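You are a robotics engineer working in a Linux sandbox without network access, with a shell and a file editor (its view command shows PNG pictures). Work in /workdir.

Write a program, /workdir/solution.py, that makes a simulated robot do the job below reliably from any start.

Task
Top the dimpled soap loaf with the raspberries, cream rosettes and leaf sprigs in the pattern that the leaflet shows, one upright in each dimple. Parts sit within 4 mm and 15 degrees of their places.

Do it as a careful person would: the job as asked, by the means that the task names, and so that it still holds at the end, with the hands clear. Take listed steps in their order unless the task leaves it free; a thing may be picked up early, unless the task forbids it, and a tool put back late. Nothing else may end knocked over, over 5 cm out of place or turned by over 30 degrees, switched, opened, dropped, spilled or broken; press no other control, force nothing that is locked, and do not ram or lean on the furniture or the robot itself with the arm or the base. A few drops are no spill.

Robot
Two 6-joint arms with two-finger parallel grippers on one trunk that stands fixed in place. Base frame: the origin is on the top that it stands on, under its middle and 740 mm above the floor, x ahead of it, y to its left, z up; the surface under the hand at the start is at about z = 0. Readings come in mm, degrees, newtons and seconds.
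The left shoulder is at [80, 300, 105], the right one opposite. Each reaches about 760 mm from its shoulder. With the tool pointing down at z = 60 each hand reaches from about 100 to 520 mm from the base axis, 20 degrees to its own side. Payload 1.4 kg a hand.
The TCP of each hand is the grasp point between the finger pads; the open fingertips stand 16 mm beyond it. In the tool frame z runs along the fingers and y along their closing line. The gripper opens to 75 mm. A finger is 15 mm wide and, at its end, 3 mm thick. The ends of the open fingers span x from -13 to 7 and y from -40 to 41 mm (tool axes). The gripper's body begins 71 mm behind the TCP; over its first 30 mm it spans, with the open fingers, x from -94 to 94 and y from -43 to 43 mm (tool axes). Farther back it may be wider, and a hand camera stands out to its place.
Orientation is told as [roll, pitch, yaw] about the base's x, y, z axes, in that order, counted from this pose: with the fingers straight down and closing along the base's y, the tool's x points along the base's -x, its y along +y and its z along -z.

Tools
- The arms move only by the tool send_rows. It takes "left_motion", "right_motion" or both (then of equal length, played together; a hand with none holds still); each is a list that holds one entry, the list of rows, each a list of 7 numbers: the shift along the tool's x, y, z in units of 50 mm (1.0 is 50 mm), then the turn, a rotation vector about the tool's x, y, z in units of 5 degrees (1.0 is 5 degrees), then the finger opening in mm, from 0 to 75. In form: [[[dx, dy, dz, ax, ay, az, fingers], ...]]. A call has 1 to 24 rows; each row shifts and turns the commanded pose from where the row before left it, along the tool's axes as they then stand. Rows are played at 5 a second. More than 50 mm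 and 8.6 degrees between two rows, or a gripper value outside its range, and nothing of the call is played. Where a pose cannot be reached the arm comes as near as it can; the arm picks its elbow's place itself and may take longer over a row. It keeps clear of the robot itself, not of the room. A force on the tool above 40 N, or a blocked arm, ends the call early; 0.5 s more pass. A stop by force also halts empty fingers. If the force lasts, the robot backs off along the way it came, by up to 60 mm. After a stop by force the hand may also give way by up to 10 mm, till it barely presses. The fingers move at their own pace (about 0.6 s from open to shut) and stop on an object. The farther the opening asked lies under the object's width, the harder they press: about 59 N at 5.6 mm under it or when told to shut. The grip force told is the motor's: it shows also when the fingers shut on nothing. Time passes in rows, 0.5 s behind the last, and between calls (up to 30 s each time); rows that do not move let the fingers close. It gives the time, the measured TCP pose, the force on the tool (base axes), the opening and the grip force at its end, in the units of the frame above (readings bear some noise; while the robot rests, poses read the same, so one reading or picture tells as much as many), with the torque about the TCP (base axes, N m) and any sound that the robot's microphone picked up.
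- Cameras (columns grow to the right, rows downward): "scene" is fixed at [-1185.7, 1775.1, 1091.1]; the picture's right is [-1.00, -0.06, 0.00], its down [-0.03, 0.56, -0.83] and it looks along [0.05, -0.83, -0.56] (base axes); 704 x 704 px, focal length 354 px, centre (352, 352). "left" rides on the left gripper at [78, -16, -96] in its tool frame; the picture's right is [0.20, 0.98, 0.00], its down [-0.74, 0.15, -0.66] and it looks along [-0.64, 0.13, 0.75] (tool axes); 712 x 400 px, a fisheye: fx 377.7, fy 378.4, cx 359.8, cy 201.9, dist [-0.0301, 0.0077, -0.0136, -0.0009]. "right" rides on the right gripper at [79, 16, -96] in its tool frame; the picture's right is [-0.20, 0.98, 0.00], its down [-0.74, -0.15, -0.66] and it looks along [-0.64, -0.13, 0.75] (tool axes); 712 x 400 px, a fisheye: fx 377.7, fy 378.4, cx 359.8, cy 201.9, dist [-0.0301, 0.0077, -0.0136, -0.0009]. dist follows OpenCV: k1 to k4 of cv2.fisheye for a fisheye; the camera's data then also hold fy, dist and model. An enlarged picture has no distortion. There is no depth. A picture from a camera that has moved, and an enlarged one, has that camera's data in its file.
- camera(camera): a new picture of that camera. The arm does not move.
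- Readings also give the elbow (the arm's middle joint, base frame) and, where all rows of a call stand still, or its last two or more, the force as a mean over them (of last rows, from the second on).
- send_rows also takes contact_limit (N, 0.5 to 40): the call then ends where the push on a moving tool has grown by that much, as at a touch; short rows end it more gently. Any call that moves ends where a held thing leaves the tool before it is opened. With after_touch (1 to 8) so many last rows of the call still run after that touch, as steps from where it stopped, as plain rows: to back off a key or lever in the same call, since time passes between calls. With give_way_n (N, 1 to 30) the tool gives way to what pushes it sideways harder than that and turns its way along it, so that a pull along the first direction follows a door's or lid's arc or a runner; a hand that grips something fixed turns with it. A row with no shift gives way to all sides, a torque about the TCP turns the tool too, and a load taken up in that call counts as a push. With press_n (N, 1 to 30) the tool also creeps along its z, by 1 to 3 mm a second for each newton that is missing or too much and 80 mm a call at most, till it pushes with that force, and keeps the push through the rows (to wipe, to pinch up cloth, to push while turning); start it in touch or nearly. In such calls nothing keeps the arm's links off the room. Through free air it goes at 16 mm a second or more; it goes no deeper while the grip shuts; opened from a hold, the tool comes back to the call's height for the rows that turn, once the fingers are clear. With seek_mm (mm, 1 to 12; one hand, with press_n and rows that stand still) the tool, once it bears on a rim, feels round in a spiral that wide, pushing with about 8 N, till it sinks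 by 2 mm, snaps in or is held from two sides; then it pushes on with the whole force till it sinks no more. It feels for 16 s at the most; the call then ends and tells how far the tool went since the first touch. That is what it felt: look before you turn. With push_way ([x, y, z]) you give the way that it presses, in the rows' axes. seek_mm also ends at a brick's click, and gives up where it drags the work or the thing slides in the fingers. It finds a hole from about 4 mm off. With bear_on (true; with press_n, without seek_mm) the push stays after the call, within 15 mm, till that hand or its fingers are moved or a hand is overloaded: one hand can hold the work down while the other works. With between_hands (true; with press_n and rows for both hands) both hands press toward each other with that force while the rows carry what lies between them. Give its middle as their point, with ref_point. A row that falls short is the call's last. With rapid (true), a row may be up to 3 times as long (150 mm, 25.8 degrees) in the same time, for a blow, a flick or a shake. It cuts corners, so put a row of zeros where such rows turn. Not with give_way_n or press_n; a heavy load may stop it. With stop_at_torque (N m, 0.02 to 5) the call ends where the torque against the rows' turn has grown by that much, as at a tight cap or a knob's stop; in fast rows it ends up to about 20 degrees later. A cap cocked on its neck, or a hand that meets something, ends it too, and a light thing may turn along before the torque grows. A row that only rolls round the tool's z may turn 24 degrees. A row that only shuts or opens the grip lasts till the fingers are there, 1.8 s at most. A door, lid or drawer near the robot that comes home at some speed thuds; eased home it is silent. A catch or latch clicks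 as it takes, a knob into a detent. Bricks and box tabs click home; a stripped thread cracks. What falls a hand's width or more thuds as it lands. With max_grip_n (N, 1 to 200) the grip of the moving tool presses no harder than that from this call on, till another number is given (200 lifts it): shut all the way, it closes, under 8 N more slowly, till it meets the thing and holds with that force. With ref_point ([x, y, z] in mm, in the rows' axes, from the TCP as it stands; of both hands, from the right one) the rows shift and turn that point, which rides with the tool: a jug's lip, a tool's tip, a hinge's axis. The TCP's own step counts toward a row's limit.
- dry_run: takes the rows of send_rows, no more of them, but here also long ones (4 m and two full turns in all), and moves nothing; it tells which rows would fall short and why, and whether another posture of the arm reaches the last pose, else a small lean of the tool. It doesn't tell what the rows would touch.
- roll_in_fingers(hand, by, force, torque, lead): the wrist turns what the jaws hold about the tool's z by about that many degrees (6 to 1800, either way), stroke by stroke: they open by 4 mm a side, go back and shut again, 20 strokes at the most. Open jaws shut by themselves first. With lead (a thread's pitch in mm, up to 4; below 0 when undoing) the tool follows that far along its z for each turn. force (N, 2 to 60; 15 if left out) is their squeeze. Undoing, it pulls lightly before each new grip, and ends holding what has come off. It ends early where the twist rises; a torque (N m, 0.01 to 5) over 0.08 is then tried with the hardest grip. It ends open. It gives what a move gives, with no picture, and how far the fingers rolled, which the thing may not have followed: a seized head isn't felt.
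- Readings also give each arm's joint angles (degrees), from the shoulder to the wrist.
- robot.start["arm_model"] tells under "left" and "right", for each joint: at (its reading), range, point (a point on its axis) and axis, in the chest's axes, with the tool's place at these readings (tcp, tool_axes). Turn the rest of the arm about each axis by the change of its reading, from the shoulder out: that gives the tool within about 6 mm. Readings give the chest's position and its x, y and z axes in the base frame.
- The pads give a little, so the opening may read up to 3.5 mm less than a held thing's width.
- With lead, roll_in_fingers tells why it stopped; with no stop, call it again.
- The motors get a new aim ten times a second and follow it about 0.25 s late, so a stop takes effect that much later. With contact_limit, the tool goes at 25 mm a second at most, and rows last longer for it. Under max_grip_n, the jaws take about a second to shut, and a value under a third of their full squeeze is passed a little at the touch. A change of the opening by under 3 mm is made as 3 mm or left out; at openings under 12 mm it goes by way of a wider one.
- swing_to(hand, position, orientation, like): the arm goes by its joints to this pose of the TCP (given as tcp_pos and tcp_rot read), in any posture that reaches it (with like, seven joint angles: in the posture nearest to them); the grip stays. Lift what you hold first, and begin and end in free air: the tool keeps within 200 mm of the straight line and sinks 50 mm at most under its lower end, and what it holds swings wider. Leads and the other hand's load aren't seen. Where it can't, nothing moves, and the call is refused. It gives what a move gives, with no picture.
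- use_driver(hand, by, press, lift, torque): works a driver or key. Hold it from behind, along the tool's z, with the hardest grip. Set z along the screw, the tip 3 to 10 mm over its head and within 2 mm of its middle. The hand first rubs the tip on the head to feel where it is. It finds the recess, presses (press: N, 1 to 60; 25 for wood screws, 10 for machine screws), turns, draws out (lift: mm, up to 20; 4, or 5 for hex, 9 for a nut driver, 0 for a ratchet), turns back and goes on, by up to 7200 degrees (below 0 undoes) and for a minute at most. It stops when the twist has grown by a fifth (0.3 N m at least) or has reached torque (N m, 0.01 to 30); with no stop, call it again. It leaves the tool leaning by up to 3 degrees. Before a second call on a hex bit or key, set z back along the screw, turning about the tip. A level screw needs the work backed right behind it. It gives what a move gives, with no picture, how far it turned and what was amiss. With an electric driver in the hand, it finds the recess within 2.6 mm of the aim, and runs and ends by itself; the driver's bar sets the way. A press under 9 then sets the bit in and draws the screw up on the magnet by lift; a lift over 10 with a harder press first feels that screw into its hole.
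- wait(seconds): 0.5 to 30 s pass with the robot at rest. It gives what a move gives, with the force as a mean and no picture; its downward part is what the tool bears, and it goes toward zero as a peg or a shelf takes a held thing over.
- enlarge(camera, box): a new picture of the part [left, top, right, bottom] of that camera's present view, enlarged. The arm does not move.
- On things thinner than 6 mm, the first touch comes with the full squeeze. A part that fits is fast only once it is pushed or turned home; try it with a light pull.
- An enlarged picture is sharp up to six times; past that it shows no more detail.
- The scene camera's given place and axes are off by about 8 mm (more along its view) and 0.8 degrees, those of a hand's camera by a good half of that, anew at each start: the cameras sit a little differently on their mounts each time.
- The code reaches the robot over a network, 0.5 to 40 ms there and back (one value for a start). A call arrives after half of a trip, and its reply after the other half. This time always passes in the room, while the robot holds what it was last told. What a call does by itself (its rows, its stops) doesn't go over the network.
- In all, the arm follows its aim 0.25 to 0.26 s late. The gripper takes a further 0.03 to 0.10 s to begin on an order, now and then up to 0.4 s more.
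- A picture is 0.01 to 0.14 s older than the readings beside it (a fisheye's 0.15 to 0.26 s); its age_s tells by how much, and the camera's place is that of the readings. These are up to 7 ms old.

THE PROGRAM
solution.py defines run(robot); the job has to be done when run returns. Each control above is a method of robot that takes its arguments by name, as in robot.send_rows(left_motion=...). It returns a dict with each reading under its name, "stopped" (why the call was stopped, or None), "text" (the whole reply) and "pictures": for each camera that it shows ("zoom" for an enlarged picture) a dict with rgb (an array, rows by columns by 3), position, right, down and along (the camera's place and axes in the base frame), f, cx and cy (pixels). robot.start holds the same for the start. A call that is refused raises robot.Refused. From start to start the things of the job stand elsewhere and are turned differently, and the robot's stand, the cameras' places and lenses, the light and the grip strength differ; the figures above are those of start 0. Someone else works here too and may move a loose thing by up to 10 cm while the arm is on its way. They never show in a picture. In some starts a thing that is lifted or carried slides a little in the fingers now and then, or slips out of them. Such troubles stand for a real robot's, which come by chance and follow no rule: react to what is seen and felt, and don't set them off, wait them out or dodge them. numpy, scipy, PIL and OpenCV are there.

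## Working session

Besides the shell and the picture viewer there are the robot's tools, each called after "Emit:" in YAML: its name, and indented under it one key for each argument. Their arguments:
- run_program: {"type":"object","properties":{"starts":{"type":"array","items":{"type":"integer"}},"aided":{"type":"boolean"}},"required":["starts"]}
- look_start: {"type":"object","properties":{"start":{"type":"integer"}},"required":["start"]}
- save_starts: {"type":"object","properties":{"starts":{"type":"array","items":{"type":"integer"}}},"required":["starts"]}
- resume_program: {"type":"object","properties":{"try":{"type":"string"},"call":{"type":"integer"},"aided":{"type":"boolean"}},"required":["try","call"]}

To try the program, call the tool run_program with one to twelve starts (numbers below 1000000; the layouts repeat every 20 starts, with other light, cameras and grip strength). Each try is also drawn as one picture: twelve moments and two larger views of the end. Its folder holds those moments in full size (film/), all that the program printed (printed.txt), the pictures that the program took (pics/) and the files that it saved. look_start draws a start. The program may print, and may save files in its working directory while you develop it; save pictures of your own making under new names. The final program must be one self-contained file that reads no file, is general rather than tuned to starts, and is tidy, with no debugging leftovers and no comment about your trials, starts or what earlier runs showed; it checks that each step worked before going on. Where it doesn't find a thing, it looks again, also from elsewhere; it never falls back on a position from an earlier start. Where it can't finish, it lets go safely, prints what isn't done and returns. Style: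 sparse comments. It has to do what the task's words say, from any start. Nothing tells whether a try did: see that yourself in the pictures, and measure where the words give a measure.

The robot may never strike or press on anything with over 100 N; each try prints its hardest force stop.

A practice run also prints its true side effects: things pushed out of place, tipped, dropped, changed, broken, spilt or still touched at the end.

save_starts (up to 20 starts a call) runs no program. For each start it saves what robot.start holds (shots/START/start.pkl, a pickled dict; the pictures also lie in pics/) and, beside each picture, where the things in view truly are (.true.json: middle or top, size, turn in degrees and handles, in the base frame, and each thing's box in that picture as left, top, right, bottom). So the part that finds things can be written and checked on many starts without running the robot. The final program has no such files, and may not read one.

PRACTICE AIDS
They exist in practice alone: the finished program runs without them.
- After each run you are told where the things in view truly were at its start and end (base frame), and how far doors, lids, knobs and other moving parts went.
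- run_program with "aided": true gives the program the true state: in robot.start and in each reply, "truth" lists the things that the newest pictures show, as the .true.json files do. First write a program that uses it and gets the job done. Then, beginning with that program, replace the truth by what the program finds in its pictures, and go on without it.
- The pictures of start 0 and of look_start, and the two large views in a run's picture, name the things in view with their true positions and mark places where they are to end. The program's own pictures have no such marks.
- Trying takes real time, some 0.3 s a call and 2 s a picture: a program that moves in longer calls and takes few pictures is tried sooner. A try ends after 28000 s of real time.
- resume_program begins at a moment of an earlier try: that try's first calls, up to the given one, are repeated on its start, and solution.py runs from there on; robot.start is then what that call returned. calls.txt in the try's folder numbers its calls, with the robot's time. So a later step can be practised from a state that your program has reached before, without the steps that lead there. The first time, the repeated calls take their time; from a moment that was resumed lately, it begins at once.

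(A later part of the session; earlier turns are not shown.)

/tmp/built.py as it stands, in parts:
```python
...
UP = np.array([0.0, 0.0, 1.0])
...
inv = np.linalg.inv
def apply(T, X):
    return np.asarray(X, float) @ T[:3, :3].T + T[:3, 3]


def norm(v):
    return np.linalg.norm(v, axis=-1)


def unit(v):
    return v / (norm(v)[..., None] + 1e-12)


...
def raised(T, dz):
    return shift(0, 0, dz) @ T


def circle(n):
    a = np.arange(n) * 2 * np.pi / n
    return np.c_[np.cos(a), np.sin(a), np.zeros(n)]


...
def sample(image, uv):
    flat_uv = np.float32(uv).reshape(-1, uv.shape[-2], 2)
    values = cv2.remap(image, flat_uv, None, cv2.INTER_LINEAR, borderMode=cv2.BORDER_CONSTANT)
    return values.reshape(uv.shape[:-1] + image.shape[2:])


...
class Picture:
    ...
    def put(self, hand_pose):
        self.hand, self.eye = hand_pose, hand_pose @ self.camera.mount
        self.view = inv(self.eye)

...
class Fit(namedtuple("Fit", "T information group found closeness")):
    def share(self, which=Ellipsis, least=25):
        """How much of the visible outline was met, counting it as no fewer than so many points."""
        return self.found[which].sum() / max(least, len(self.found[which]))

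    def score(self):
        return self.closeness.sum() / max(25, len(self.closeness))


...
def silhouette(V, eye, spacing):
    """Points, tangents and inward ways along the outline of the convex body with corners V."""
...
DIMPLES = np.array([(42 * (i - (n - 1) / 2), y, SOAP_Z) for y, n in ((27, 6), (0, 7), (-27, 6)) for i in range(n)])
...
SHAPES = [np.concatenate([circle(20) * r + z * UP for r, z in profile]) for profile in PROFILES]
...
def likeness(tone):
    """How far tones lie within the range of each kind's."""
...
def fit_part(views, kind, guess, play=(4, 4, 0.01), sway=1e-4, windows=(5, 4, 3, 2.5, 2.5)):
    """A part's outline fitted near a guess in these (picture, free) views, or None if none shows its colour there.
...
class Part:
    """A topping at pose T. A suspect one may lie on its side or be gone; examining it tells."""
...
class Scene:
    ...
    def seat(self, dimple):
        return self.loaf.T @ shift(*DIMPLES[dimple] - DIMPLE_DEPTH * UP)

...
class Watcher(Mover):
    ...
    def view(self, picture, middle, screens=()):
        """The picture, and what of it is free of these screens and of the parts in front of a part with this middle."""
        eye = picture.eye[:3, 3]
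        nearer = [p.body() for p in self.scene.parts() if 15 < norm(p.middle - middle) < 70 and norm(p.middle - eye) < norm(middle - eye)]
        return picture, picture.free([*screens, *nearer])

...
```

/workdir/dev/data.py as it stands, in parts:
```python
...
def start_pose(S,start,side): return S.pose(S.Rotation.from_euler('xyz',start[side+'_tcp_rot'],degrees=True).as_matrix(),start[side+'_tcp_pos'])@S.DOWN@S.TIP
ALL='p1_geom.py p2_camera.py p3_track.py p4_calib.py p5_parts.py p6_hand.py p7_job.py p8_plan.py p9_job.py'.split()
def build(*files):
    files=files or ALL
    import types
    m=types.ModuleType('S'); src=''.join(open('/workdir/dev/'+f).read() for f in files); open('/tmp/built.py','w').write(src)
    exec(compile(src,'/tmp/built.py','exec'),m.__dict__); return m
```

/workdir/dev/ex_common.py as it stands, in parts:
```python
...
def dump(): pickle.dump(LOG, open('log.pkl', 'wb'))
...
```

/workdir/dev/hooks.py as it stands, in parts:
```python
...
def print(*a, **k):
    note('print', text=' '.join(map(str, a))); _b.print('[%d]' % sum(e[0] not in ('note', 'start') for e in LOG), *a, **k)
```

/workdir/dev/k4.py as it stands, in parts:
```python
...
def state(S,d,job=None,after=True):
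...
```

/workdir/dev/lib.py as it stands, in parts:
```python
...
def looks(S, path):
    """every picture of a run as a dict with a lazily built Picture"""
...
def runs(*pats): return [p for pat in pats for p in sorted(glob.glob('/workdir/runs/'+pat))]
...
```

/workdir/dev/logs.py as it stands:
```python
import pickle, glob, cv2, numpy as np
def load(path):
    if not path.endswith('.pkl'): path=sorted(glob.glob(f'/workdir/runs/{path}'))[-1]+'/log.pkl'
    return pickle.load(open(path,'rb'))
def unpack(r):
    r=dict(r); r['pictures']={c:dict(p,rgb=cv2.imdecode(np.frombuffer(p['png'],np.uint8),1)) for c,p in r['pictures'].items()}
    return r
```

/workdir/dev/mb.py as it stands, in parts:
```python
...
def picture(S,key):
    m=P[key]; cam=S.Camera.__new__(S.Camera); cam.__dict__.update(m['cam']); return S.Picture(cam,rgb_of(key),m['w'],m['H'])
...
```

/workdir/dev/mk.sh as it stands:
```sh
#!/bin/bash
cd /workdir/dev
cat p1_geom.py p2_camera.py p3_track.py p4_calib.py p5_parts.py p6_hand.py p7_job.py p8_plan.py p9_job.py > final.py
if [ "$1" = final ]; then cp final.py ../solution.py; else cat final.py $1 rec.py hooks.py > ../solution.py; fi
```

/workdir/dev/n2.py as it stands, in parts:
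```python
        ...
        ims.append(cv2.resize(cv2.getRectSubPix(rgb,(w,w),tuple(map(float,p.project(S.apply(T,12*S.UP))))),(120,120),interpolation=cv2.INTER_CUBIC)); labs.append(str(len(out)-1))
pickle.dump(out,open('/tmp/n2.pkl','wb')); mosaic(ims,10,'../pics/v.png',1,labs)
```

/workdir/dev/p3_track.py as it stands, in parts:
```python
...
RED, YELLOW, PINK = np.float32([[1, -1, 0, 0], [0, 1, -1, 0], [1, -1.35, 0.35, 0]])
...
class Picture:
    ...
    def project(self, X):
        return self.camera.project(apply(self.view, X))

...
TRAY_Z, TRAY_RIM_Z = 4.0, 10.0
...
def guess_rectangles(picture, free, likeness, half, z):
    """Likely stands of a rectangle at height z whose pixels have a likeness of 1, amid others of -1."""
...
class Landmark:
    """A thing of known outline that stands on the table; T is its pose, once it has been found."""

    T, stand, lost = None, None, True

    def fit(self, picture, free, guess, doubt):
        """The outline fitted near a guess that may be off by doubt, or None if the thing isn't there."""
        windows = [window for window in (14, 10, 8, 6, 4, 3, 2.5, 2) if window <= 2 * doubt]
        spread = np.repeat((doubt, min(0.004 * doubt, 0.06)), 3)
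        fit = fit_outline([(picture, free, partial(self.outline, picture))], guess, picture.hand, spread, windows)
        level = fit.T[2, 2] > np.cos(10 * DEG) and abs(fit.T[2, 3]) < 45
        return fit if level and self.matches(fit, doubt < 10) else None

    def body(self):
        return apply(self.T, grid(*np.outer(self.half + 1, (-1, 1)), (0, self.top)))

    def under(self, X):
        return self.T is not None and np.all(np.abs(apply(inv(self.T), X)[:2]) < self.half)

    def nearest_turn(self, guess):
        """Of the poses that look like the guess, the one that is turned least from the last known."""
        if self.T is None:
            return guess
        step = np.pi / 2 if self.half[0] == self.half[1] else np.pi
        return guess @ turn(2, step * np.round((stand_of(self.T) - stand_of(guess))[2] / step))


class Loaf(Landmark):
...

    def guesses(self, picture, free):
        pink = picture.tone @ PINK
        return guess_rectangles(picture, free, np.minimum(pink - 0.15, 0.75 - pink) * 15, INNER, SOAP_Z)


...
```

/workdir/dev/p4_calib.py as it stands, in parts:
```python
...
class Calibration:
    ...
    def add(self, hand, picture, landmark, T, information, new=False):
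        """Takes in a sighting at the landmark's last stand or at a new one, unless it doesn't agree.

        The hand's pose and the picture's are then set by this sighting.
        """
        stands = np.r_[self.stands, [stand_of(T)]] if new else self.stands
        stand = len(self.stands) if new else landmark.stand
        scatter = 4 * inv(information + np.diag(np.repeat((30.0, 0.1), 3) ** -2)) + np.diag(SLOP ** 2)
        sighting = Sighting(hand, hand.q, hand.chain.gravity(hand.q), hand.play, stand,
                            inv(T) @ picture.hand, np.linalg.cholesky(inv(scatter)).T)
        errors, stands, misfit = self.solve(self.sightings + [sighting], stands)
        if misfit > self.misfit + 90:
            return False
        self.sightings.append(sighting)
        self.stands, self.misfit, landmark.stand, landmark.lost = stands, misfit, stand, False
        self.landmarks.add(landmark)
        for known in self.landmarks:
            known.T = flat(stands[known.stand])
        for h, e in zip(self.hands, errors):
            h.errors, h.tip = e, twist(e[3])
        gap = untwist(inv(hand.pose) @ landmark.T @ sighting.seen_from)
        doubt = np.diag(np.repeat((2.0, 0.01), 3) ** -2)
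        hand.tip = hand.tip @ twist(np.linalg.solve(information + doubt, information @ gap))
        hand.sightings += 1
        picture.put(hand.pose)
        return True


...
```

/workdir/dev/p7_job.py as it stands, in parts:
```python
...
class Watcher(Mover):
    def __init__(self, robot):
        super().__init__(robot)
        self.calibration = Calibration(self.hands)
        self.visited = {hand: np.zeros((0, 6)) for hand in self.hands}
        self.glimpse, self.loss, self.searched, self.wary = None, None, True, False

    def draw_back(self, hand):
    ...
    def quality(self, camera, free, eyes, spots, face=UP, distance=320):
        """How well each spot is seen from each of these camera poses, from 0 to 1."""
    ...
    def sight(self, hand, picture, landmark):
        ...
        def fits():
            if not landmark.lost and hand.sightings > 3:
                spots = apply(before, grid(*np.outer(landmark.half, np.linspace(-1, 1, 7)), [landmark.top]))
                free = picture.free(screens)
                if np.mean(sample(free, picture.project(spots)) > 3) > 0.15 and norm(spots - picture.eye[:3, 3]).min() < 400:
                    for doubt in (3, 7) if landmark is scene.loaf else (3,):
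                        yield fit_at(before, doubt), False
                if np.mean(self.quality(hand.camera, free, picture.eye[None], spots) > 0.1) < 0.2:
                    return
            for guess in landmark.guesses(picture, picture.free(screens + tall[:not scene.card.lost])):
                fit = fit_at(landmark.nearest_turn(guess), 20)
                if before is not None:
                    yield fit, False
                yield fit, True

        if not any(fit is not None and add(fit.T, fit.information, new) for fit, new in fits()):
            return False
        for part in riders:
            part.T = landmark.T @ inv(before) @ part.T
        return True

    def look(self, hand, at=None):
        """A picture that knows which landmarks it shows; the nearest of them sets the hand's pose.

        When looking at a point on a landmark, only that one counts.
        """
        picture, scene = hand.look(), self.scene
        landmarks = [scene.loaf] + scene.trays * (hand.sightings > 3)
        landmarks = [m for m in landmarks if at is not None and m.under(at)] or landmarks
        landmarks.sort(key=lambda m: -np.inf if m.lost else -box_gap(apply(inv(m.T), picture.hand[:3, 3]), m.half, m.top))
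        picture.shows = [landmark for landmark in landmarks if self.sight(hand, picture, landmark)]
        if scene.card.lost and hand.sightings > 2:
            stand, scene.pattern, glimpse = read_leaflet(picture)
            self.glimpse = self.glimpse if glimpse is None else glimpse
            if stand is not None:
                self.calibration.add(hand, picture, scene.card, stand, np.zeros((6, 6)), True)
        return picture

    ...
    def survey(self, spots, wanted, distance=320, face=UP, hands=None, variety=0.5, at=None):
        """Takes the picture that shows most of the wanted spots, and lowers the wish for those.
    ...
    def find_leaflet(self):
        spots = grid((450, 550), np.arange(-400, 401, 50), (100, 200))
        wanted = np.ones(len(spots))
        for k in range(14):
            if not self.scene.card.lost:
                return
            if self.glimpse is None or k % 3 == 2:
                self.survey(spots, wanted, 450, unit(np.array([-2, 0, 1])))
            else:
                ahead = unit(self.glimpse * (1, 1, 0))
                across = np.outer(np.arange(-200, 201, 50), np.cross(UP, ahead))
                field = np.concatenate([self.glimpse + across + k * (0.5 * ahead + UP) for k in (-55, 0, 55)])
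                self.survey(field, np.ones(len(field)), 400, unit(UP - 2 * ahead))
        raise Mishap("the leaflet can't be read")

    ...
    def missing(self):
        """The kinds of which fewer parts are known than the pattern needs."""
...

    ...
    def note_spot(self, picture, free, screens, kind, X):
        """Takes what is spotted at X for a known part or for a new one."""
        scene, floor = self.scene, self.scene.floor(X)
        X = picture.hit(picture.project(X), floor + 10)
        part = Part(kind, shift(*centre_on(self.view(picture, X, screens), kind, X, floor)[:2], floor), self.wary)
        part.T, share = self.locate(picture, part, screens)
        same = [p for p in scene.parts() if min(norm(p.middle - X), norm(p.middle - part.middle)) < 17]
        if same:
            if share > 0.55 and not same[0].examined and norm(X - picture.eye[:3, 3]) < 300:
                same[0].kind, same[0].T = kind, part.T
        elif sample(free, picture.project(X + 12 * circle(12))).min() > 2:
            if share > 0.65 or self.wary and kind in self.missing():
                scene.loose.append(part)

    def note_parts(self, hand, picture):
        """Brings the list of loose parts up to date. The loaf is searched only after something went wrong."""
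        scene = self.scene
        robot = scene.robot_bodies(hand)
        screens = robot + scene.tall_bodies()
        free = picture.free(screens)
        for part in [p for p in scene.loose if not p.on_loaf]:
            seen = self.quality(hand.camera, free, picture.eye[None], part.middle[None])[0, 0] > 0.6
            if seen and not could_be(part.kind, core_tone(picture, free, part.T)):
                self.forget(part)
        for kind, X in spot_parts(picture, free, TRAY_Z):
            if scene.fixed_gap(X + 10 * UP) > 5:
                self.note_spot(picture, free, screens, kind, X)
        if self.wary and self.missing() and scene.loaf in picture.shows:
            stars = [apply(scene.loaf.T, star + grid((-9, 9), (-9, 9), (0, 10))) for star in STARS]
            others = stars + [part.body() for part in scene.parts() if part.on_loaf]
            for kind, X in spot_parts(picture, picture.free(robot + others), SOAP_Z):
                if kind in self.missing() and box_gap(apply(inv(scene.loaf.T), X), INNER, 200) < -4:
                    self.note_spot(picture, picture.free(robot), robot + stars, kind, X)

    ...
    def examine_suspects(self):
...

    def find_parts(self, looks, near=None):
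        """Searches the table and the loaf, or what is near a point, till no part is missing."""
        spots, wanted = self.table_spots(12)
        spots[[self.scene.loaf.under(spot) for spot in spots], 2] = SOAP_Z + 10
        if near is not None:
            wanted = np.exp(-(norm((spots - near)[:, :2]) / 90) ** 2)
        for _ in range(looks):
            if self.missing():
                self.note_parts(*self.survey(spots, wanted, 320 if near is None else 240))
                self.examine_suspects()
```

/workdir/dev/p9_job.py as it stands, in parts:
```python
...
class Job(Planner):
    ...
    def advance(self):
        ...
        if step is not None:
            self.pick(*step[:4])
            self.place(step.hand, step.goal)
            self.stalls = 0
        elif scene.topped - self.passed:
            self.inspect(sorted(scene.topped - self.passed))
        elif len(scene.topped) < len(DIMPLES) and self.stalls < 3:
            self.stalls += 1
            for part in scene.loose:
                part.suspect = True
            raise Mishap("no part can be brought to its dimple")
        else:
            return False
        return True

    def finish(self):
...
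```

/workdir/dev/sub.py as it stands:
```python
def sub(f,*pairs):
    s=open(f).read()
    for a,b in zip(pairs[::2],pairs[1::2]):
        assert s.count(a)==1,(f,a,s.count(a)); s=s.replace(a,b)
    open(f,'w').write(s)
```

```bash
cd /workdir/dev; mkdir -p old; for f in p?_*.py; do cp $f old/${f%.py}_017.py; done; cat > x.py <<'E'
from sub import sub
sub('p3_track.py',
'''    """A thing of known outline that stands on the table; T is its pose, once it has been found."""

    T, stand, lost = None, None, True
''','''    """A thing of known outline on the table: its pose T once it is found, and where a glimpse of it was caught."""

    T, stand, lost, glimpse = None, None, True, None
''',
'''    def guesses(self, picture, free):
        unlike = norm(picture.tone @ np.c_[RED, YELLOW] - self.colour)
        return guess_rectangles(picture, free, (0.1 - unlike) * 25, self.half, TRAY_RIM_Z)
''','''    def likeness(self, tone):
        return 0.1 - norm(tone @ np.c_[RED, YELLOW] - self.colour)

    def guesses(self, picture, free):
        return guess_rectangles(picture, free, 25 * self.likeness(picture.tone), self.half, TRAY_RIM_Z)

    def bears(self, picture, free, X):
        """Whether the ground round a part with its middle at X has this tray's colour."""
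        uv = picture.project(X + 16 * circle(16) - 10 * UP)
        tones = sample(picture.tone, uv)[sample(free, uv) > 1]
        return len(tones) > 5 and self.likeness(np.median(tones, 0)) > 0
''')
sub('p4_calib.py',
'''        self.stands, self.misfit, landmark.stand, landmark.lost = stands, misfit, stand, False
''','''        self.stands, self.misfit = stands, misfit
        landmark.stand, landmark.lost, landmark.glimpse = stand, False, None
''')
sub('p7_job.py',
'''        self.glimpse, self.loss, self.searched, self.wary = None, None, True, False
''','''        self.loss, self.searched, self.wary = None, True, False
''',
'''                if np.mean(self.quality(hand.camera, free, picture.eye[None], spots) > 0.1) < 0.2:
''','''                if landmark.glimpse is None and np.mean(self.quality(hand.camera, free, picture.eye[None], spots) > 0.1) < 0.2:
''',
'''        for part in riders:
            part.T = landmark.T @ inv(before) @ part.T
        return True
''','''        for part in scene.loose:
            if part in riders:
                part.T = landmark.T @ inv(before) @ part.T
            elif landmark in scene.trays and landmark.under(part.middle):
                part.T = raised(part.T, TRAY_Z)
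        return True
''',
'''        landmarks = [scene.loaf] + scene.trays * (hand.sightings > 3)
''','''        landmarks = [scene.loaf] + scene.trays * (not scene.card.lost)
''',
'''            self.glimpse = self.glimpse if glimpse is None else glimpse
''','''            scene.card.glimpse = scene.card.glimpse if glimpse is None else glimpse
''',
'''        wanted = np.ones(len(spots))
        for k in range(14):
            if not self.scene.card.lost:
                return
            if self.glimpse is None or k % 3 == 2:
''','''        card, wanted = self.scene.card, np.ones(len(spots))
        for k in range(14):
            if not card.lost:
                return
            if card.glimpse is None or k % 3 == 2:
''',
'''unit(self.glimpse * (1, 1, 0))''','''unit(card.glimpse * (1, 1, 0))''',
'''[self.glimpse + across''','''[card.glimpse + across''',
'''        elif sample(free, picture.project(X + 12 * circle(12))).min() > 2:
            if share > 0.65 or self.wary and kind in self.missing():
                scene.loose.append(part)
''','''            return
        in_sight, sought = np.mean(sample(free, picture.project(X + 12 * circle(12))) > 2), self.wary and kind in self.missing()
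        if in_sight == 1 and (sought or share > 0.65) or sought and in_sight > 0.6 and share > (0.45, 0.68, 0.45)[kind]:
            scene.loose.append(part)
''',
'''        if self.wary and self.missing() and scene.loaf in picture.shows:
''','''        for tray in (tray for tray in scene.trays if tray not in picture.shows):
            others = [p.middle for p in scene.loose if not p.on_loaf and not tray.under(p.middle)]
            if borne := [X for X in others if tray.bears(picture, free, X)]:
                tray.glimpse = np.mean(borne, 0)
        if self.wary and self.missing() and scene.loaf in picture.shows:
''',
'''                self.note_parts(*self.survey(spots, wanted, 320 if near is None else 240))
                self.examine_suspects()
''','''                self.note_parts(*self.survey(spots, wanted, 320 if near is None else 240))
                self.examine_suspects()
        self.find_trays()

    def find_trays(self):
        """Looks round the parts that seem to stand on a tray which isn't known to be there."""
        for tray in (tray for tray in self.scene.trays if tray.glimpse is not None):
            spots, wanted = tray.glimpse + 100 * circle(12), np.ones(12)
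            for _ in range(6):
                if tray.glimpse is not None:
                    self.note_parts(*self.survey(spots, wanted, 260))
            tray.glimpse = None
''')
sub('p9_job.py',
'''            self.examine_suspects()
            if not self.searched:
''','''            self.find_trays()
            self.examine_suspects()
            if not self.searched:
''')
E
python x.py; grep -n "likeness" p*.py; ./mk.sh; cat data.py replay.py | head -90
```

```text
p3_track.py:168:def guess_rectangles(picture, free, likeness, half, z):
p3_track.py:169:    """Likely stands of a rectangle at height z whose pixels have a likeness of 1, amid others of -1."""
p3_track.py:173:    plan = np.float32(np.clip(sample(likeness, uv), -1, 1) * (sample(free, uv) > 3))
p3_track.py:253:    def likeness(self, tone):
p3_track.py:257:        return guess_rectangles(picture, free, 25 * self.likeness(picture.tone), self.half, TRAY_RIM_Z)
p3_track.py:263:        return len(tones) > 5 and self.likeness(np.median(tones, 0)) > 0
p5_parts.py:16:def likeness(tone):
p5_parts.py:33:    return tone is not None and likeness(tone)[kind] > -0.06
p5_parts.py:112:    plans = np.float32(np.clip(likeness(sample(picture.tone, uv)) / 0.06 + 0.5, 0, 1) * seen)
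from logs import *
import numpy as np
def survey(S, pat):
    """yields dicts: start, side, tag, q, way, w, data, truth"""
    out=[]
    for path in sorted(glob.glob(f'/workdir/runs/{pat}')):
        L=load(path+'/log.pkl'); start=unpack(L[0][2]); st=path.split('/')[-1]; things={}
        for t,kw,r in L:
            if t in('camera','start'):
                for x in r.get('truth',[]): things[(x['name'],tuple(x['centre']))]=x
        for i,(t,kw,r) in enumerate(L):
            if t=='camera':
                k=L[i-1][2]
                out.append(dict(run=st,start=start,side=k['side'],tag=k['tag_'],q=k['q'],way=k['way'],w=k['w'],data=unpack(r)['pictures'][k['side']],truth=r.get('truth'),things=list(things.values())))
    return out
def old(S,pat='004_start*'):
    out=[]
    for path in sorted(glob.glob(f'/workdir/runs/{pat}')):
        L=pickle.load(open(path+'/log.pkl','rb')); start=L[0][1]; prev={}; way={}
        for t,r,k in L[1:]:
            side=k['side']; rd=k['read']; c=S.Chain(start,side)
            q=c.ik(S.pose(S.Rotation.from_euler('xyz',rd[side+'_tcp_rot'],degrees=True).as_matrix(),rd[side+'_tcp_pos'])@S.DOWN@S.TIP)
            way[side]=np.clip(way.get(side,0)+(q-prev.get(side,q))/(0.15*S.DEG),-1,1); prev[side]=q
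            if side in r['pictures']: out.append(dict(run=path.split('/')[-1],start=start,side=side,tag=t,q=q,way=way[side],w=rd[side+'_grip_width'],data=r['pictures'][side],truth=r.get('truth'),things=r.get('truth')))
    return out
def start_pose(S,start,side): return S.pose(S.Rotation.from_euler('xyz',start[side+'_tcp_rot'],degrees=True).as_matrix(),start[side+'_tcp_pos'])@S.DOWN@S.TIP
ALL='p1_geom.py p2_camera.py p3_track.py p4_calib.py p5_parts.py p6_hand.py p7_job.py p8_plan.py p9_job.py'.split()
def build(*files):
    files=files or ALL
    import types
    m=types.ModuleType('S'); src=''.join(open('/workdir/dev/'+f).read() for f in files); open('/tmp/built.py','w').write(src)
    exec(compile(src,'/tmp/built.py','exec'),m.__dict__); return m
"""re-runs a try's own program on its recorded replies, up to a call"""
from logs import *
import types, os
np.set_printoptions(precision=1,suppress=True,linewidth=190,floatmode='fixed',sign=' ')
class Stop(BaseException): pass
class Replay:
    class Refused(Exception): pass
    def __init__(s,L,upto): s.calls=[e for e in L if e[0] not in('note','start')]; s.start=unpack(L[0][2]); s.n=0; s.upto=upto
    def __getattr__(s,name):
        def call(**kw):
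            if s.n>=min(s.upto,len(s.calls)): raise Stop
            t,k,r=s.calls[s.n]; assert t==name,(s.n,t,name); s.n+=1
            return unpack(r)
        return call
def replay(run,upto,patch=None,src=None):
    path=sorted(glob.glob('/workdir/runs/'+run))[-1]
    src=src or open(path+'/solution.py').read().split('# ---- development only')[0]
    S=types.ModuleType('S'); S.note=lambda *a,**k:None; S.print=lambda *a,**k:None; exec(compile(src,'sol','exec'),S.__dict__)
    robot=Replay(load(path+'/log.pkl'),upto); job=S.Job(robot); S.Stop=Stop; S.robot=robot
    if patch: patch(S,job)
    try: job.work()
    except Stop: pass
    return S,job
```

```bash
cd /workdir/dev; cat > x.py <<'E'
from sub import sub
sub('p7_job.py','scene.trays * (not scene.card.lost)','scene.trays * (hand.sightings > 3 and not scene.card.lost)')
E
python x.py; cat > i1.py <<'E'
"""inspection verdicts against the truth"""
from lib import *
import sys,pickle
S=build(); KIND={'rasp':0,'crea':1,'leaf':2}
def cases(path):
    L=load(path+'/log.pkl'); n=0; out=[]; asked=[]; seen=[]; k=0
    for i,(t,kw,r) in enumerate(L):
        if t not in('note','start'): n+=1
        if t=='camera': seen.append((n,r.get('truth') or []))
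        if t!='note': continue
        if kw=='inspect': asked=r['dimples']; k+=1
        if kw=='misfit' and r['dimple'] in asked: out.append(dict(r,n=n,k=k,single=len(asked)==1,run=path[-11:],i=i))
    acts=[]; n=0
    for t,kw,r in L:
        if t not in('note','start'): n+=1
        if t=='note' and kw in('pick','lowered','perched'): acts.append((n,(r['T'] if kw=='pick' else r['G'])[:3,3] if kw!='perched' else r['at']))
    for c in out:
        p=S.apply(c['loaf'],S.DIMPLES[c['dimple']]+6*S.UP)
        near=[n for n,X in acts if S.norm((X-p)[:2])<20]
        lo=max([0]+[n+3 for n in near if n<c['n']]); hi=min([1e9]+[n for n in near if n>=c['n']])
        P=[(abs(n-c['n']),y) for n,tr in seen if lo<=n<=hi for y in tr if y['size'][0]<40 and KIND.get(y['name'][:4])==c['kind'] and S.norm((np.array(y['centre'])-p)[:2])<16 and y['centre'][2]<96]
        y=min(P,key=lambda a:a[0])[1] if P else None
        c['tilt']=y['tilt'] if y else -1; c['z']=y['centre'][2] if y else -1
    return out
if __name__=='__main__':
    A=[c for path in runs(*sys.argv[1:]) for c in cases(path)]
    pickle.dump(A,open('/tmp/insp.pkl','wb'))
    for run in sorted({c['run'] for c in A}):
        print(run)
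        for k in sorted({c['k'] for c in A if c['run']==run}):
            B=[c for c in A if c['run']==run and c['k']==k]
            print('  ',B[0]['n'],len(B[0]['pics']),' '.join('%s%d:%.1f%s'%('RWL'[c['kind']],c['dimple'],c['value'],'' if 0<=c['tilt']<3 else '[%d]'%c['tilt']) for c in B if c['single'] or c['value']>1 or c['tilt']>=3))
E
python i1.py '017*'
```

```text
017_start20
   609 12 W3:3.2[15] R4:2.9[14] R17:inf W18:3.7[14]
   618 4 W3:4.1[15]
   627 4 R4:2.2[14]
   636 4 R17:-1.7
017_start21
   564 10 L2:2.4[15] L5:2.6[15] W15:2.5[15]
   574 5 L2:3.6[15]
   585 5 L5:2.8[15]
   596 4 W15:3.1[15]
   717 10 L2:inf[-1] R8:inf W15:1.5[12]
   728 5 L2:inf[-1]
   739 5 R8:0.7
   753 5 W15:2.1[12]
   879 6 W15:2.8[13]
   890 5 W15:2.7[13]
   935 5 W15:2.9[14]
   948 4 W15:2.6[14]
017_start22
   684 4 L2:inf[-1]
   845 10 W0:1.4[12] W3:3.1[14] R8:1.5[12]
   857 4 W3:2.3[14]
   900 5 R10:1.2
017_start24
   325 5 W18:inf
   684 10 W0:2.5[13] R1:2.0[13] W3:2.8[13] R4:inf[-1] R6:2.4[17] R8:inf[20] R10:inf[-1] R12:inf[-1] R14:inf[21] R17:inf[-1]
   693 4 W0:3.0[13]
017_start25
   665 11 R1:inf[18] L5:1.9[13] W11:3.4[14] R17:1.0
   675 5 R1:3.6[18]
   686 5 L5:2.7[13]
017_start26
   207 4 R14:inf
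   1034 11 W3:1.7[13] R4:2.9[14] R6:inf[24] W7:3.3[16] R8:inf[20] R14:inf[21] W15:2.8[15]
   1045 4 W0:0.6
   1054 4 W3:1.5[13]
   1064 5 R4:2.5[14]
017_start29
   521 5 L9:-0.8
   601 13 L2:1.1 W3:1.8[11] R6:inf[12] W7:1.7[11] R8:inf[16] R10:inf R14:inf
   613 5 W3:1.9[11]
   622 4 R6:inf[12]
   632 4 W7:0.7[11]
   642 4 R8:inf[16]
   654 5 R10:-0.3
   665 5 R14:-0.1
   885 10 W3:2.3[11] R6:2.6[13] W7:2.4[11]
   894 4 W3:2.0[11]
017_start31
   659 11 R4:2.5[13] L9:3.3[19] R12:2.5[14]
   669 5 R4:2.7[13]
017_start33
   643 11 R8:1.8[12] L9:2.6[-1] W11:2.7[12] L13:2.6[180]
   651 4 R8:1.6[12]
   663 4 L9:2.4[-1]
   672 4 W11:2.1[12]
   681 4 L13:inf[180]
   857 12 L13:1.3[180]
   865 4 W7:-0.7
   877 5 L13:1.6[180]
   914 4 L13:inf[180] R14:1.5
   924 4 L13:inf[180]
   935 5 R14:0.8
   974 4 L13:4.0[180]
   986 4 L13:3.2[180]
017_start35
   668 11 L2:3.8[-1] R17:2.6[15]
   679 5 L2:4.0[-1]
   687 4 R17:inf[15]
   764 8 
017_start37
   684 9 W0:1.8[14] W11:2.4[13] L16:2.7[15]
   693 4 W0:1.9[14]
   704 5 W11:2.8[13]
   713 4 L16:2.5[15]
   839 13 L5:1.2 R17:inf
   847 4 R17:0.2
017_start39
   621 9 W11:2.4[16] R12:2.3[14] R17:inf W18:1.4[12]
   630 4 W11:2.6[16]
   641 4 R12:1.1[14]
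   649 4 R17:inf
   661 5 W18:2.0[12]
   803 7 R12:inf[14] R17:1.1 W18:2.6[13]
   813 4 R12:1.7[14]
   826 4 W18:2.2[13]
   952 5 W18:3.7[14]
   962 4 W18:1.9[14]
   1040 5 R17:inf
   1050 4 R17:inf
   1121 5 
```

```bash
cd /workdir/dev; cat > x.py <<'E'
import pickle,numpy as np
np.set_printoptions(precision=1,suppress=True,linewidth=190)
A=pickle.load(open('/tmp/insp.pkl','rb'))
for kind in range(3):
    for single in(0,1):
        for name,ok in(('seated',lambda t:0<=t<3),('unknown',lambda t:t<0),('perched',lambda t:3<=t<90)):
            v=np.array([c['value'] for c in A if c['kind']==kind and c['single']==single and ok(c['tilt'])])
            f=v[np.isfinite(v)]
            if len(v): print('RWL'[kind],single,name,len(v),'inf',len(v)-len(f),np.percentile(f,[0,5,50,95,100]) if len(f) else '')
E
python x.py; cat m0.py | head -50; cat m5.py | head -60
```

```text
R 0 seated 124 inf 7 [-1.  -0.7  0.1  0.8  1.5]
R 0 unknown 4 inf 4 
R 0 perched 20 inf 9 [1.5 1.6 2.5 2.9 2.9]
R 1 seated 9 inf 3 [-1.7 -1.3  0.   0.8  0.8]
R 1 perched 10 inf 3 [1.1 1.2 2.2 3.3 3.6]
W 0 seated 85 inf 0 [-1.8 -0.8  0.   0.8  1. ]
W 0 unknown 2 inf 0 [-0.4 -0.4 -0.1  0.1  0.2]
W 0 perched 25 inf 0 [1.4 1.4 2.5 3.6 3.7]
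W 1 seated 3 inf 1 [-0.7 -0.7 -0.1  0.6  0.6]
W 1 perched 18 inf 0 [0.7 1.4 2.2 3.3 4.1]
L 0 seated 55 inf 0 [-1.3 -1.2 -0.3  0.5  1.2]
L 0 unknown 31 inf 1 [-1.5 -1.3 -0.2  1.7  3.8]
L 0 perched 5 inf 0 [1.9 2.  2.6 3.2 3.3]
L 1 seated 1 inf 0 [-0.8 -0.8 -0.8 -0.8 -0.8]
L 1 unknown 4 inf 2 [2.4 2.5 3.2 3.9 4. ]
L 1 perched 4 inf 0 [2.5 2.6 2.8 3.5 3.6]
"""benchmark of views of parts with truth -> /tmp/m0.pkl; pictures go to /tmp/mp"""
from lib import *
import sys,pickle,collections
S=build(); KIND={'rasp':0,'crea':1,'leaf':2}; G=collections.defaultdict(list); os.makedirs('/tmp/mp',exist_ok=True); P={}
for path in runs(*sys.argv[1:]):
    for j,d in enumerate(looks(S,path)):
        r=[r for k,r in d['after'] if k=='looked']
        if not r or not d['truth'] or r[0]['scene']['card'] is None: continue
        H=r[0]['hand']; sc=r[0]['scene']; eye=(H@d['mount'])[:3,3]; Ws=[]; floors={}
        for name,E,step in (('dimpled soap loaf',sc['loaf'],np.pi),('raspberry tray',sc['trays'][0],np.pi/2),('rosette tray',sc['trays'][1],np.pi/2)):
            if E is not None and name in d['known']:
                x=d['known'][name]; ty=x['yaw']*S.DEG; ty+=step*np.round((S.stand_of(E)[2]-ty)/step); Ws.append((np.array(x['centre']),E@S.inv(S.flat((*x['centre'][:2],ty)))))
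        def est(c):
            c=np.array(c); w=np.array([1/(20+S.norm(c-o))**3 for o,W in Ws]); w[0]*=1+1e3*(c[2]>60); return w@[S.apply(W,c) for o,W in Ws]/w.sum()
        things=[y for y in d['truth'] if y['name'][:4] in KIND and y['size'][0]<40]
        others=[(KIND[o['name'][:4]],est(o['centre'])) for o in things]
        others+=[(k,c) for k,c in [(k,S.apply(sc['loaf'],S.DIMPLES[i]+6*S.UP)) for i,k in sc['topped'].items()]+[(k,S.apply(T,10*S.UP)) for k,T in sc['loose']] if k==2 and all(S.norm(c-o)>15 for _,o in others)]
        p=None
        for y,(kind,c) in zip(things,others):
            if S.norm(c-eye)>300 or (d['held'] is not None and S.norm(c-H[:3,3])<25) or S.unit(eye-c)[2]<0.5 or c[2]>95 or 20<c[2]<70: continue
            under=lambda T,half: T is not None and np.all(np.abs(S.apply(S.inv(T),c)[:2])<half)
            floor='loaf' if c[2]>60 else 'white' if under(sc['trays'][0],(85,85)) else 'blue' if under(sc['trays'][1],(85,105)) else 'table'
            if p is None: p=d['pic'](); p.put(H); free=p.free(); tall=p.free([S.apply(sc['loaf'],S.grid((-167,167),(-55,55),(0,82)))])
            if S.sample(free,p.project(c+12*S.circle(12))).min()<3: continue
            if floor!='loaf':
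                line=c+np.linspace(0,1,60)[:,None]*(eye-c)
                if S.box_gap(S.apply(S.inv(sc['loaf']),line[3:]),S.OUTER,90).min()<11: continue
            key=d['run'],d['n']
            G[d['run'],kind,tuple(y['centre']),y['tilt'],floor].append(dict(key=key,c=c,dist=S.norm(c-eye),angle=np.degrees(np.arccos(S.unit(eye-c)[2])),where=d['where'],others=[o for o in others if 5<S.norm(o[1]-c)<70]))
            if key not in P:
                P[key]=dict(cam=p.camera.__dict__,w=d['w'],H=H,scene=sc,shows=r[0]['shows']); open('/tmp/mp/%s_%d.png'%key,'wb').write(d['reply']['pictures'][d['side']]['png'])
pickle.dump((dict(G),P),open('/tmp/m0.pkl','wb'))
print(sorted(collections.Counter((k[4],'RWL'[k[1]],'lie' if k[3]>40 else 'perch' if k[3]>8 else 'up') for k,V in G.items() if sum(v['dist']<240 for v in V)>1).items()))
import pickle,sys,collections,numpy as np
np.set_printoptions(precision=2,suppress=True,linewidth=200,floatmode='fixed',sign=' ')
for f in sys.argv[1:]:
    D=pickle.load(open(f,'rb')); R=collections.defaultdict(list); print(f)
    for k,V,A in D:
        s=A[:,:,0].mean(0); R['RWL'[k[1]],k[4] if k[1]==1 or k[4]=='loaf' else 'low','lie' if k[3]>40 else 'up'].append((s[0]-s[1:].max(),s.max(),A[:,s.argmax(),1].mean()))
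    for k in sorted(R):
        A=np.array(R[k]); m=A[:,0]*(1 if k[2]=='up' else -1); print('  %-22s %2d wrong %2d'%(k,len(A),(m<0).sum()),'margin',np.percentile(m,[0,10,50]),'score',np.percentile(A[:,1],[0,50]),'share',np.percentile(A[:,2],[0,50]))
```

```bash
cd /workdir/dev; cat > i2.py <<'E'
"""rebuilds the inspections' views -> generator of (case, job, pictures, part)"""
from k4 import *
import pickle
def inspections(S,A):
    for run in sorted({c['run'] for c in A}):
        D={d['i']-1:d for d in looks(S,'/workdir/runs/'+run)}; job=None
        for k in sorted({c['k'] for c in A if c['run']==run}):
            B=[c for c in A if c['run']==run and c['k']==k]; P=[]
            for i,H in B[0]['pics']:
                job,hand,p=state(S,D[i],job); p.put(H); p.d=D[i]; P.append(p)
            job.scene.loaf.T=B[0]['loaf']
            for c in B: yield c,job,P,S.Part(c['kind'],job.scene.seat(c['dimple']),dimple=c['dimple'])
if __name__=='__main__':
    S=build(); A=[c for c in pickle.load(open('/tmp/insp.pkl','rb')) if not np.isfinite(c['value']) and 0<=c['tilt']<3]
    rows=[]
    for c,job,P,part in inspections(S,A):
        views=[job.view(p,part.middle) for p in P if S.norm(p.eye[:3,3]-part.middle)<260]
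        fit=S.fit_part(views,part.kind,part.T,(3,3,2),0.2,(4,3,2.5,2.5,2.5))
        out=[]; tiles=[]
        for v in views:
            f=S.fit_part([v],part.kind,fit.T,(.01,.01,.01),1e-4,(2.5,)) if fit else None
            out.append('-' if f is None else '%.2f/%d'%(f.share(),len(f.found)))
            if f is not None and len(tiles)<7:
                rgb=v[0].d['rgb'].copy(); u=v[0].project(part.middle); 
                M=np.float32([[2,0,70-2*u[0]],[0,2,70-2*u[1]]]); t=S.cv2.warpAffine(rgb,M,(140,140),flags=S.cv2.INTER_CUBIC)
                pts=S.silhouette(S.SHAPES[part.kind],(S.inv(fit.T)@v[0].eye)[:3,3],2.5)[0]; uv=v[0].project(S.apply(fit.T,pts))
                for q,fr in zip(uv,S.sample(v[1],uv)): 
                    if fr>4: S.cv2.circle(t,tuple(np.round(2*(q-u)+70).astype(int)),1,(0,255,255),-1)
                tiles.append(t)
        rows.append(np.hstack(tiles+[np.zeros((140,140,3),np.uint8)]*(7-len(tiles))))
        print(c['run'][-2:],c['n'],'RWL'[c['kind']],c['dimple'],fit and '%.2f'%fit.share(),' '.join(out))
    S.cv2.imwrite('../pics/v.png',np.vstack(rows)[...,::-1])
E
python i2.py
```

```text
20 609 R 17 0.77 - 0.93/58 0.61/67 - 0.84/75 0.80/54 - 0.84/75 - 0.64/74 0.78/67 -
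21 717 R 8 0.78 0.52/69 0.95/60 0.91/69 0.81/68 - 0.75/68 0.77/57 0.70/67 0.84/62 -
24 325 W 18 0.50 0.24/41 0.39/72 - 0.55/56 -
26 207 R 14 0.50 0.62/69 0.22/74 - 0.46/69
29 601 R 10 0.80 0.99/75 0.81/75 0.78/69 - 0.95/74 0.89/74 0.26/57 - 0.79/70 - - 0.82/74
29 601 R 14 0.78 0.65/74 - 0.57/74 0.93/56 0.55/51 0.87/63 0.91/76 0.80/69 - 0.92/38 0.89/56
37 839 R 17 0.80 0.56/64 0.81/75 - 0.90/61 0.89/61 0.85/40 - 0.70/53 0.90/79 0.66/74 0.85/60
39 621 R 17 0.78 0.83/69 - 0.69/65 0.82/56 0.82/55 0.78/65 0.80/74 -
39 649 R 17 0.73 0.83/69 0.75/73 0.48/71 0.90/69
39 1040 R 17 0.79 0.61/74 0.99/73 0.74/74 0.77/69 0.81/74
39 1050 R 17 0.79 0.95/75 0.63/59 0.70/67 0.87/69
```

View /workdir/pics/v.png

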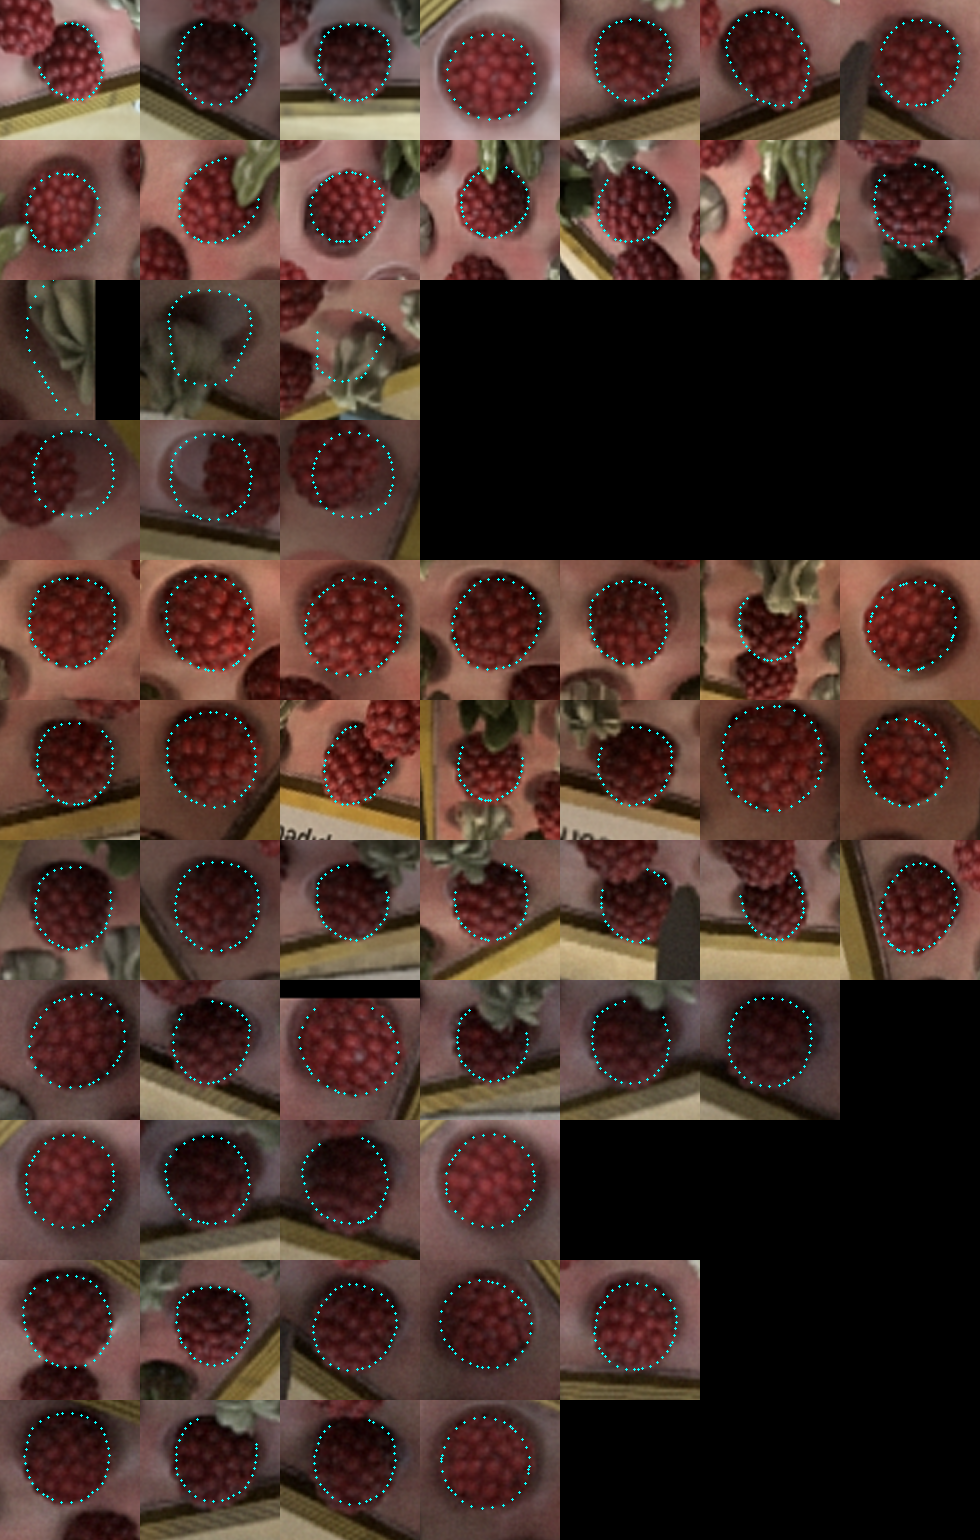

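```bash
cd /workdir/dev; cat > i3.py <<'E'
from i2 import *
S=build(); A=pickle.load(open('/tmp/insp.pkl','rb')); R=[]
for c,job,P,part in inspections(S,A):
    views=[job.view(p,part.middle) for p in P if S.norm(p.eye[:3,3]-part.middle)<260]
    fit=S.fit_part(views,part.kind,part.T,(3,3,2),0.2,(4,3,2.5,2.5,2.5))
    if fit is None: R.append(dict(c,share=0,off=np.zeros(3),up=np.zeros(3),score=0,nv=0)); continue
    R.append(dict(c,share=fit.share(),score=fit.score(),off=S.apply(fit.T,10*S.UP)-part.middle,up=fit.T[:3,2],nv=len(views),foot=fit.T[:3,3]-part.T[:3,3]))
pickle.dump(R,open('/tmp/insp2.pkl','wb'))
E
time python i3.py; cat > x.py <<'E'
import pickle,numpy as np
np.set_printoptions(precision=2,suppress=True,linewidth=190,floatmode='fixed',sign=' ')
A=[c for c in pickle.load(open('/tmp/insp2.pkl','rb')) if (c['run'][-2:],c['n']) not in(('24',325),('26',207))]
F=lambda c:(c['share'],c['off'][2],np.degrees(np.linalg.norm(c['up'][:2])),np.linalg.norm(c['off'][:2]))
for kind in range(3):
    for name,ok in(('seated',lambda t:0<=t<3),('perched',lambda t:3<=t<90)):
        v=np.array([F(c) for c in A if c['kind']==kind and ok(c['tilt'])])
        print('RWL'[kind],name,len(v))
        for j,l in enumerate(('share','z','tilt','xy')): print('    %6s'%l,np.percentile(v[:,j],[0,5,25,50,75,95,100]))
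E
python x.py
```

```text
R seated 132
     share [ 0.73  0.80  0.85  0.88  0.90  0.94  1.00]
         z [-1.00 -0.12  0.35  0.58  0.79  1.18  1.71]
      tilt [  0.53   1.46   3.94   6.23   8.69  12.31  15.49]
        xy [ 0.32  0.53  0.86  1.15  1.57  2.10  2.34]
R perched 30
     share [ 0.50  0.51  0.76  0.83  0.88  0.94  0.95]
         z [-2.24 -0.71  0.86  2.19  2.56  2.90  2.99]
      tilt [  2.36   3.45   6.00   7.32  10.93  13.80  19.15]
        xy [ 0.46  0.67  1.46  1.82  2.24  2.92  3.02]
W seated 87
     share [ 0.84  0.86  0.90  0.92  0.94  0.96  0.97]
         z [-1.80 -0.53 -0.07  0.23  0.53  0.89  1.27]
      tilt [ 0.30  1.71  3.46  4.77  6.31  7.87  8.50]
        xy [ 0.06  0.24  0.56  0.83  1.19  1.59  2.23]
W perched 43
     share [ 0.81  0.85  0.89  0.91  0.92  0.95  0.96]
         z [ 0.63  1.06  1.58  1.78  2.11  2.73  3.00]
      tilt [  3.49   4.03   7.53   9.55  13.44  16.10  17.52]
        xy [ 0.16  0.69  1.25  1.66  2.07  2.66  2.93]
L seated 56
     share [ 0.81  0.86  0.88  0.89  0.92  0.94  0.95]
         z [-1.49 -1.07 -0.84 -0.41 -0.08  0.41  1.03]
      tilt [ 0.30  0.62  1.33  2.02  3.09  5.33  5.91]
        xy [ 0.11  0.28  0.67  0.95  1.22  1.57  2.29]
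L perched 9
     share [ 0.80  0.83  0.88  0.89  0.91  0.94  0.94]
         z [ 0.78  0.81  1.00  1.13  1.38  1.89  2.16]
      tilt [ 10.01  10.38  12.07  14.06  16.77  18.58  19.66]
        xy [ 1.46  1.54  1.85  2.13  2.30  2.90  3.30]
real	0m53.444s
user	0m50.555s
sys	0m2.004s
```

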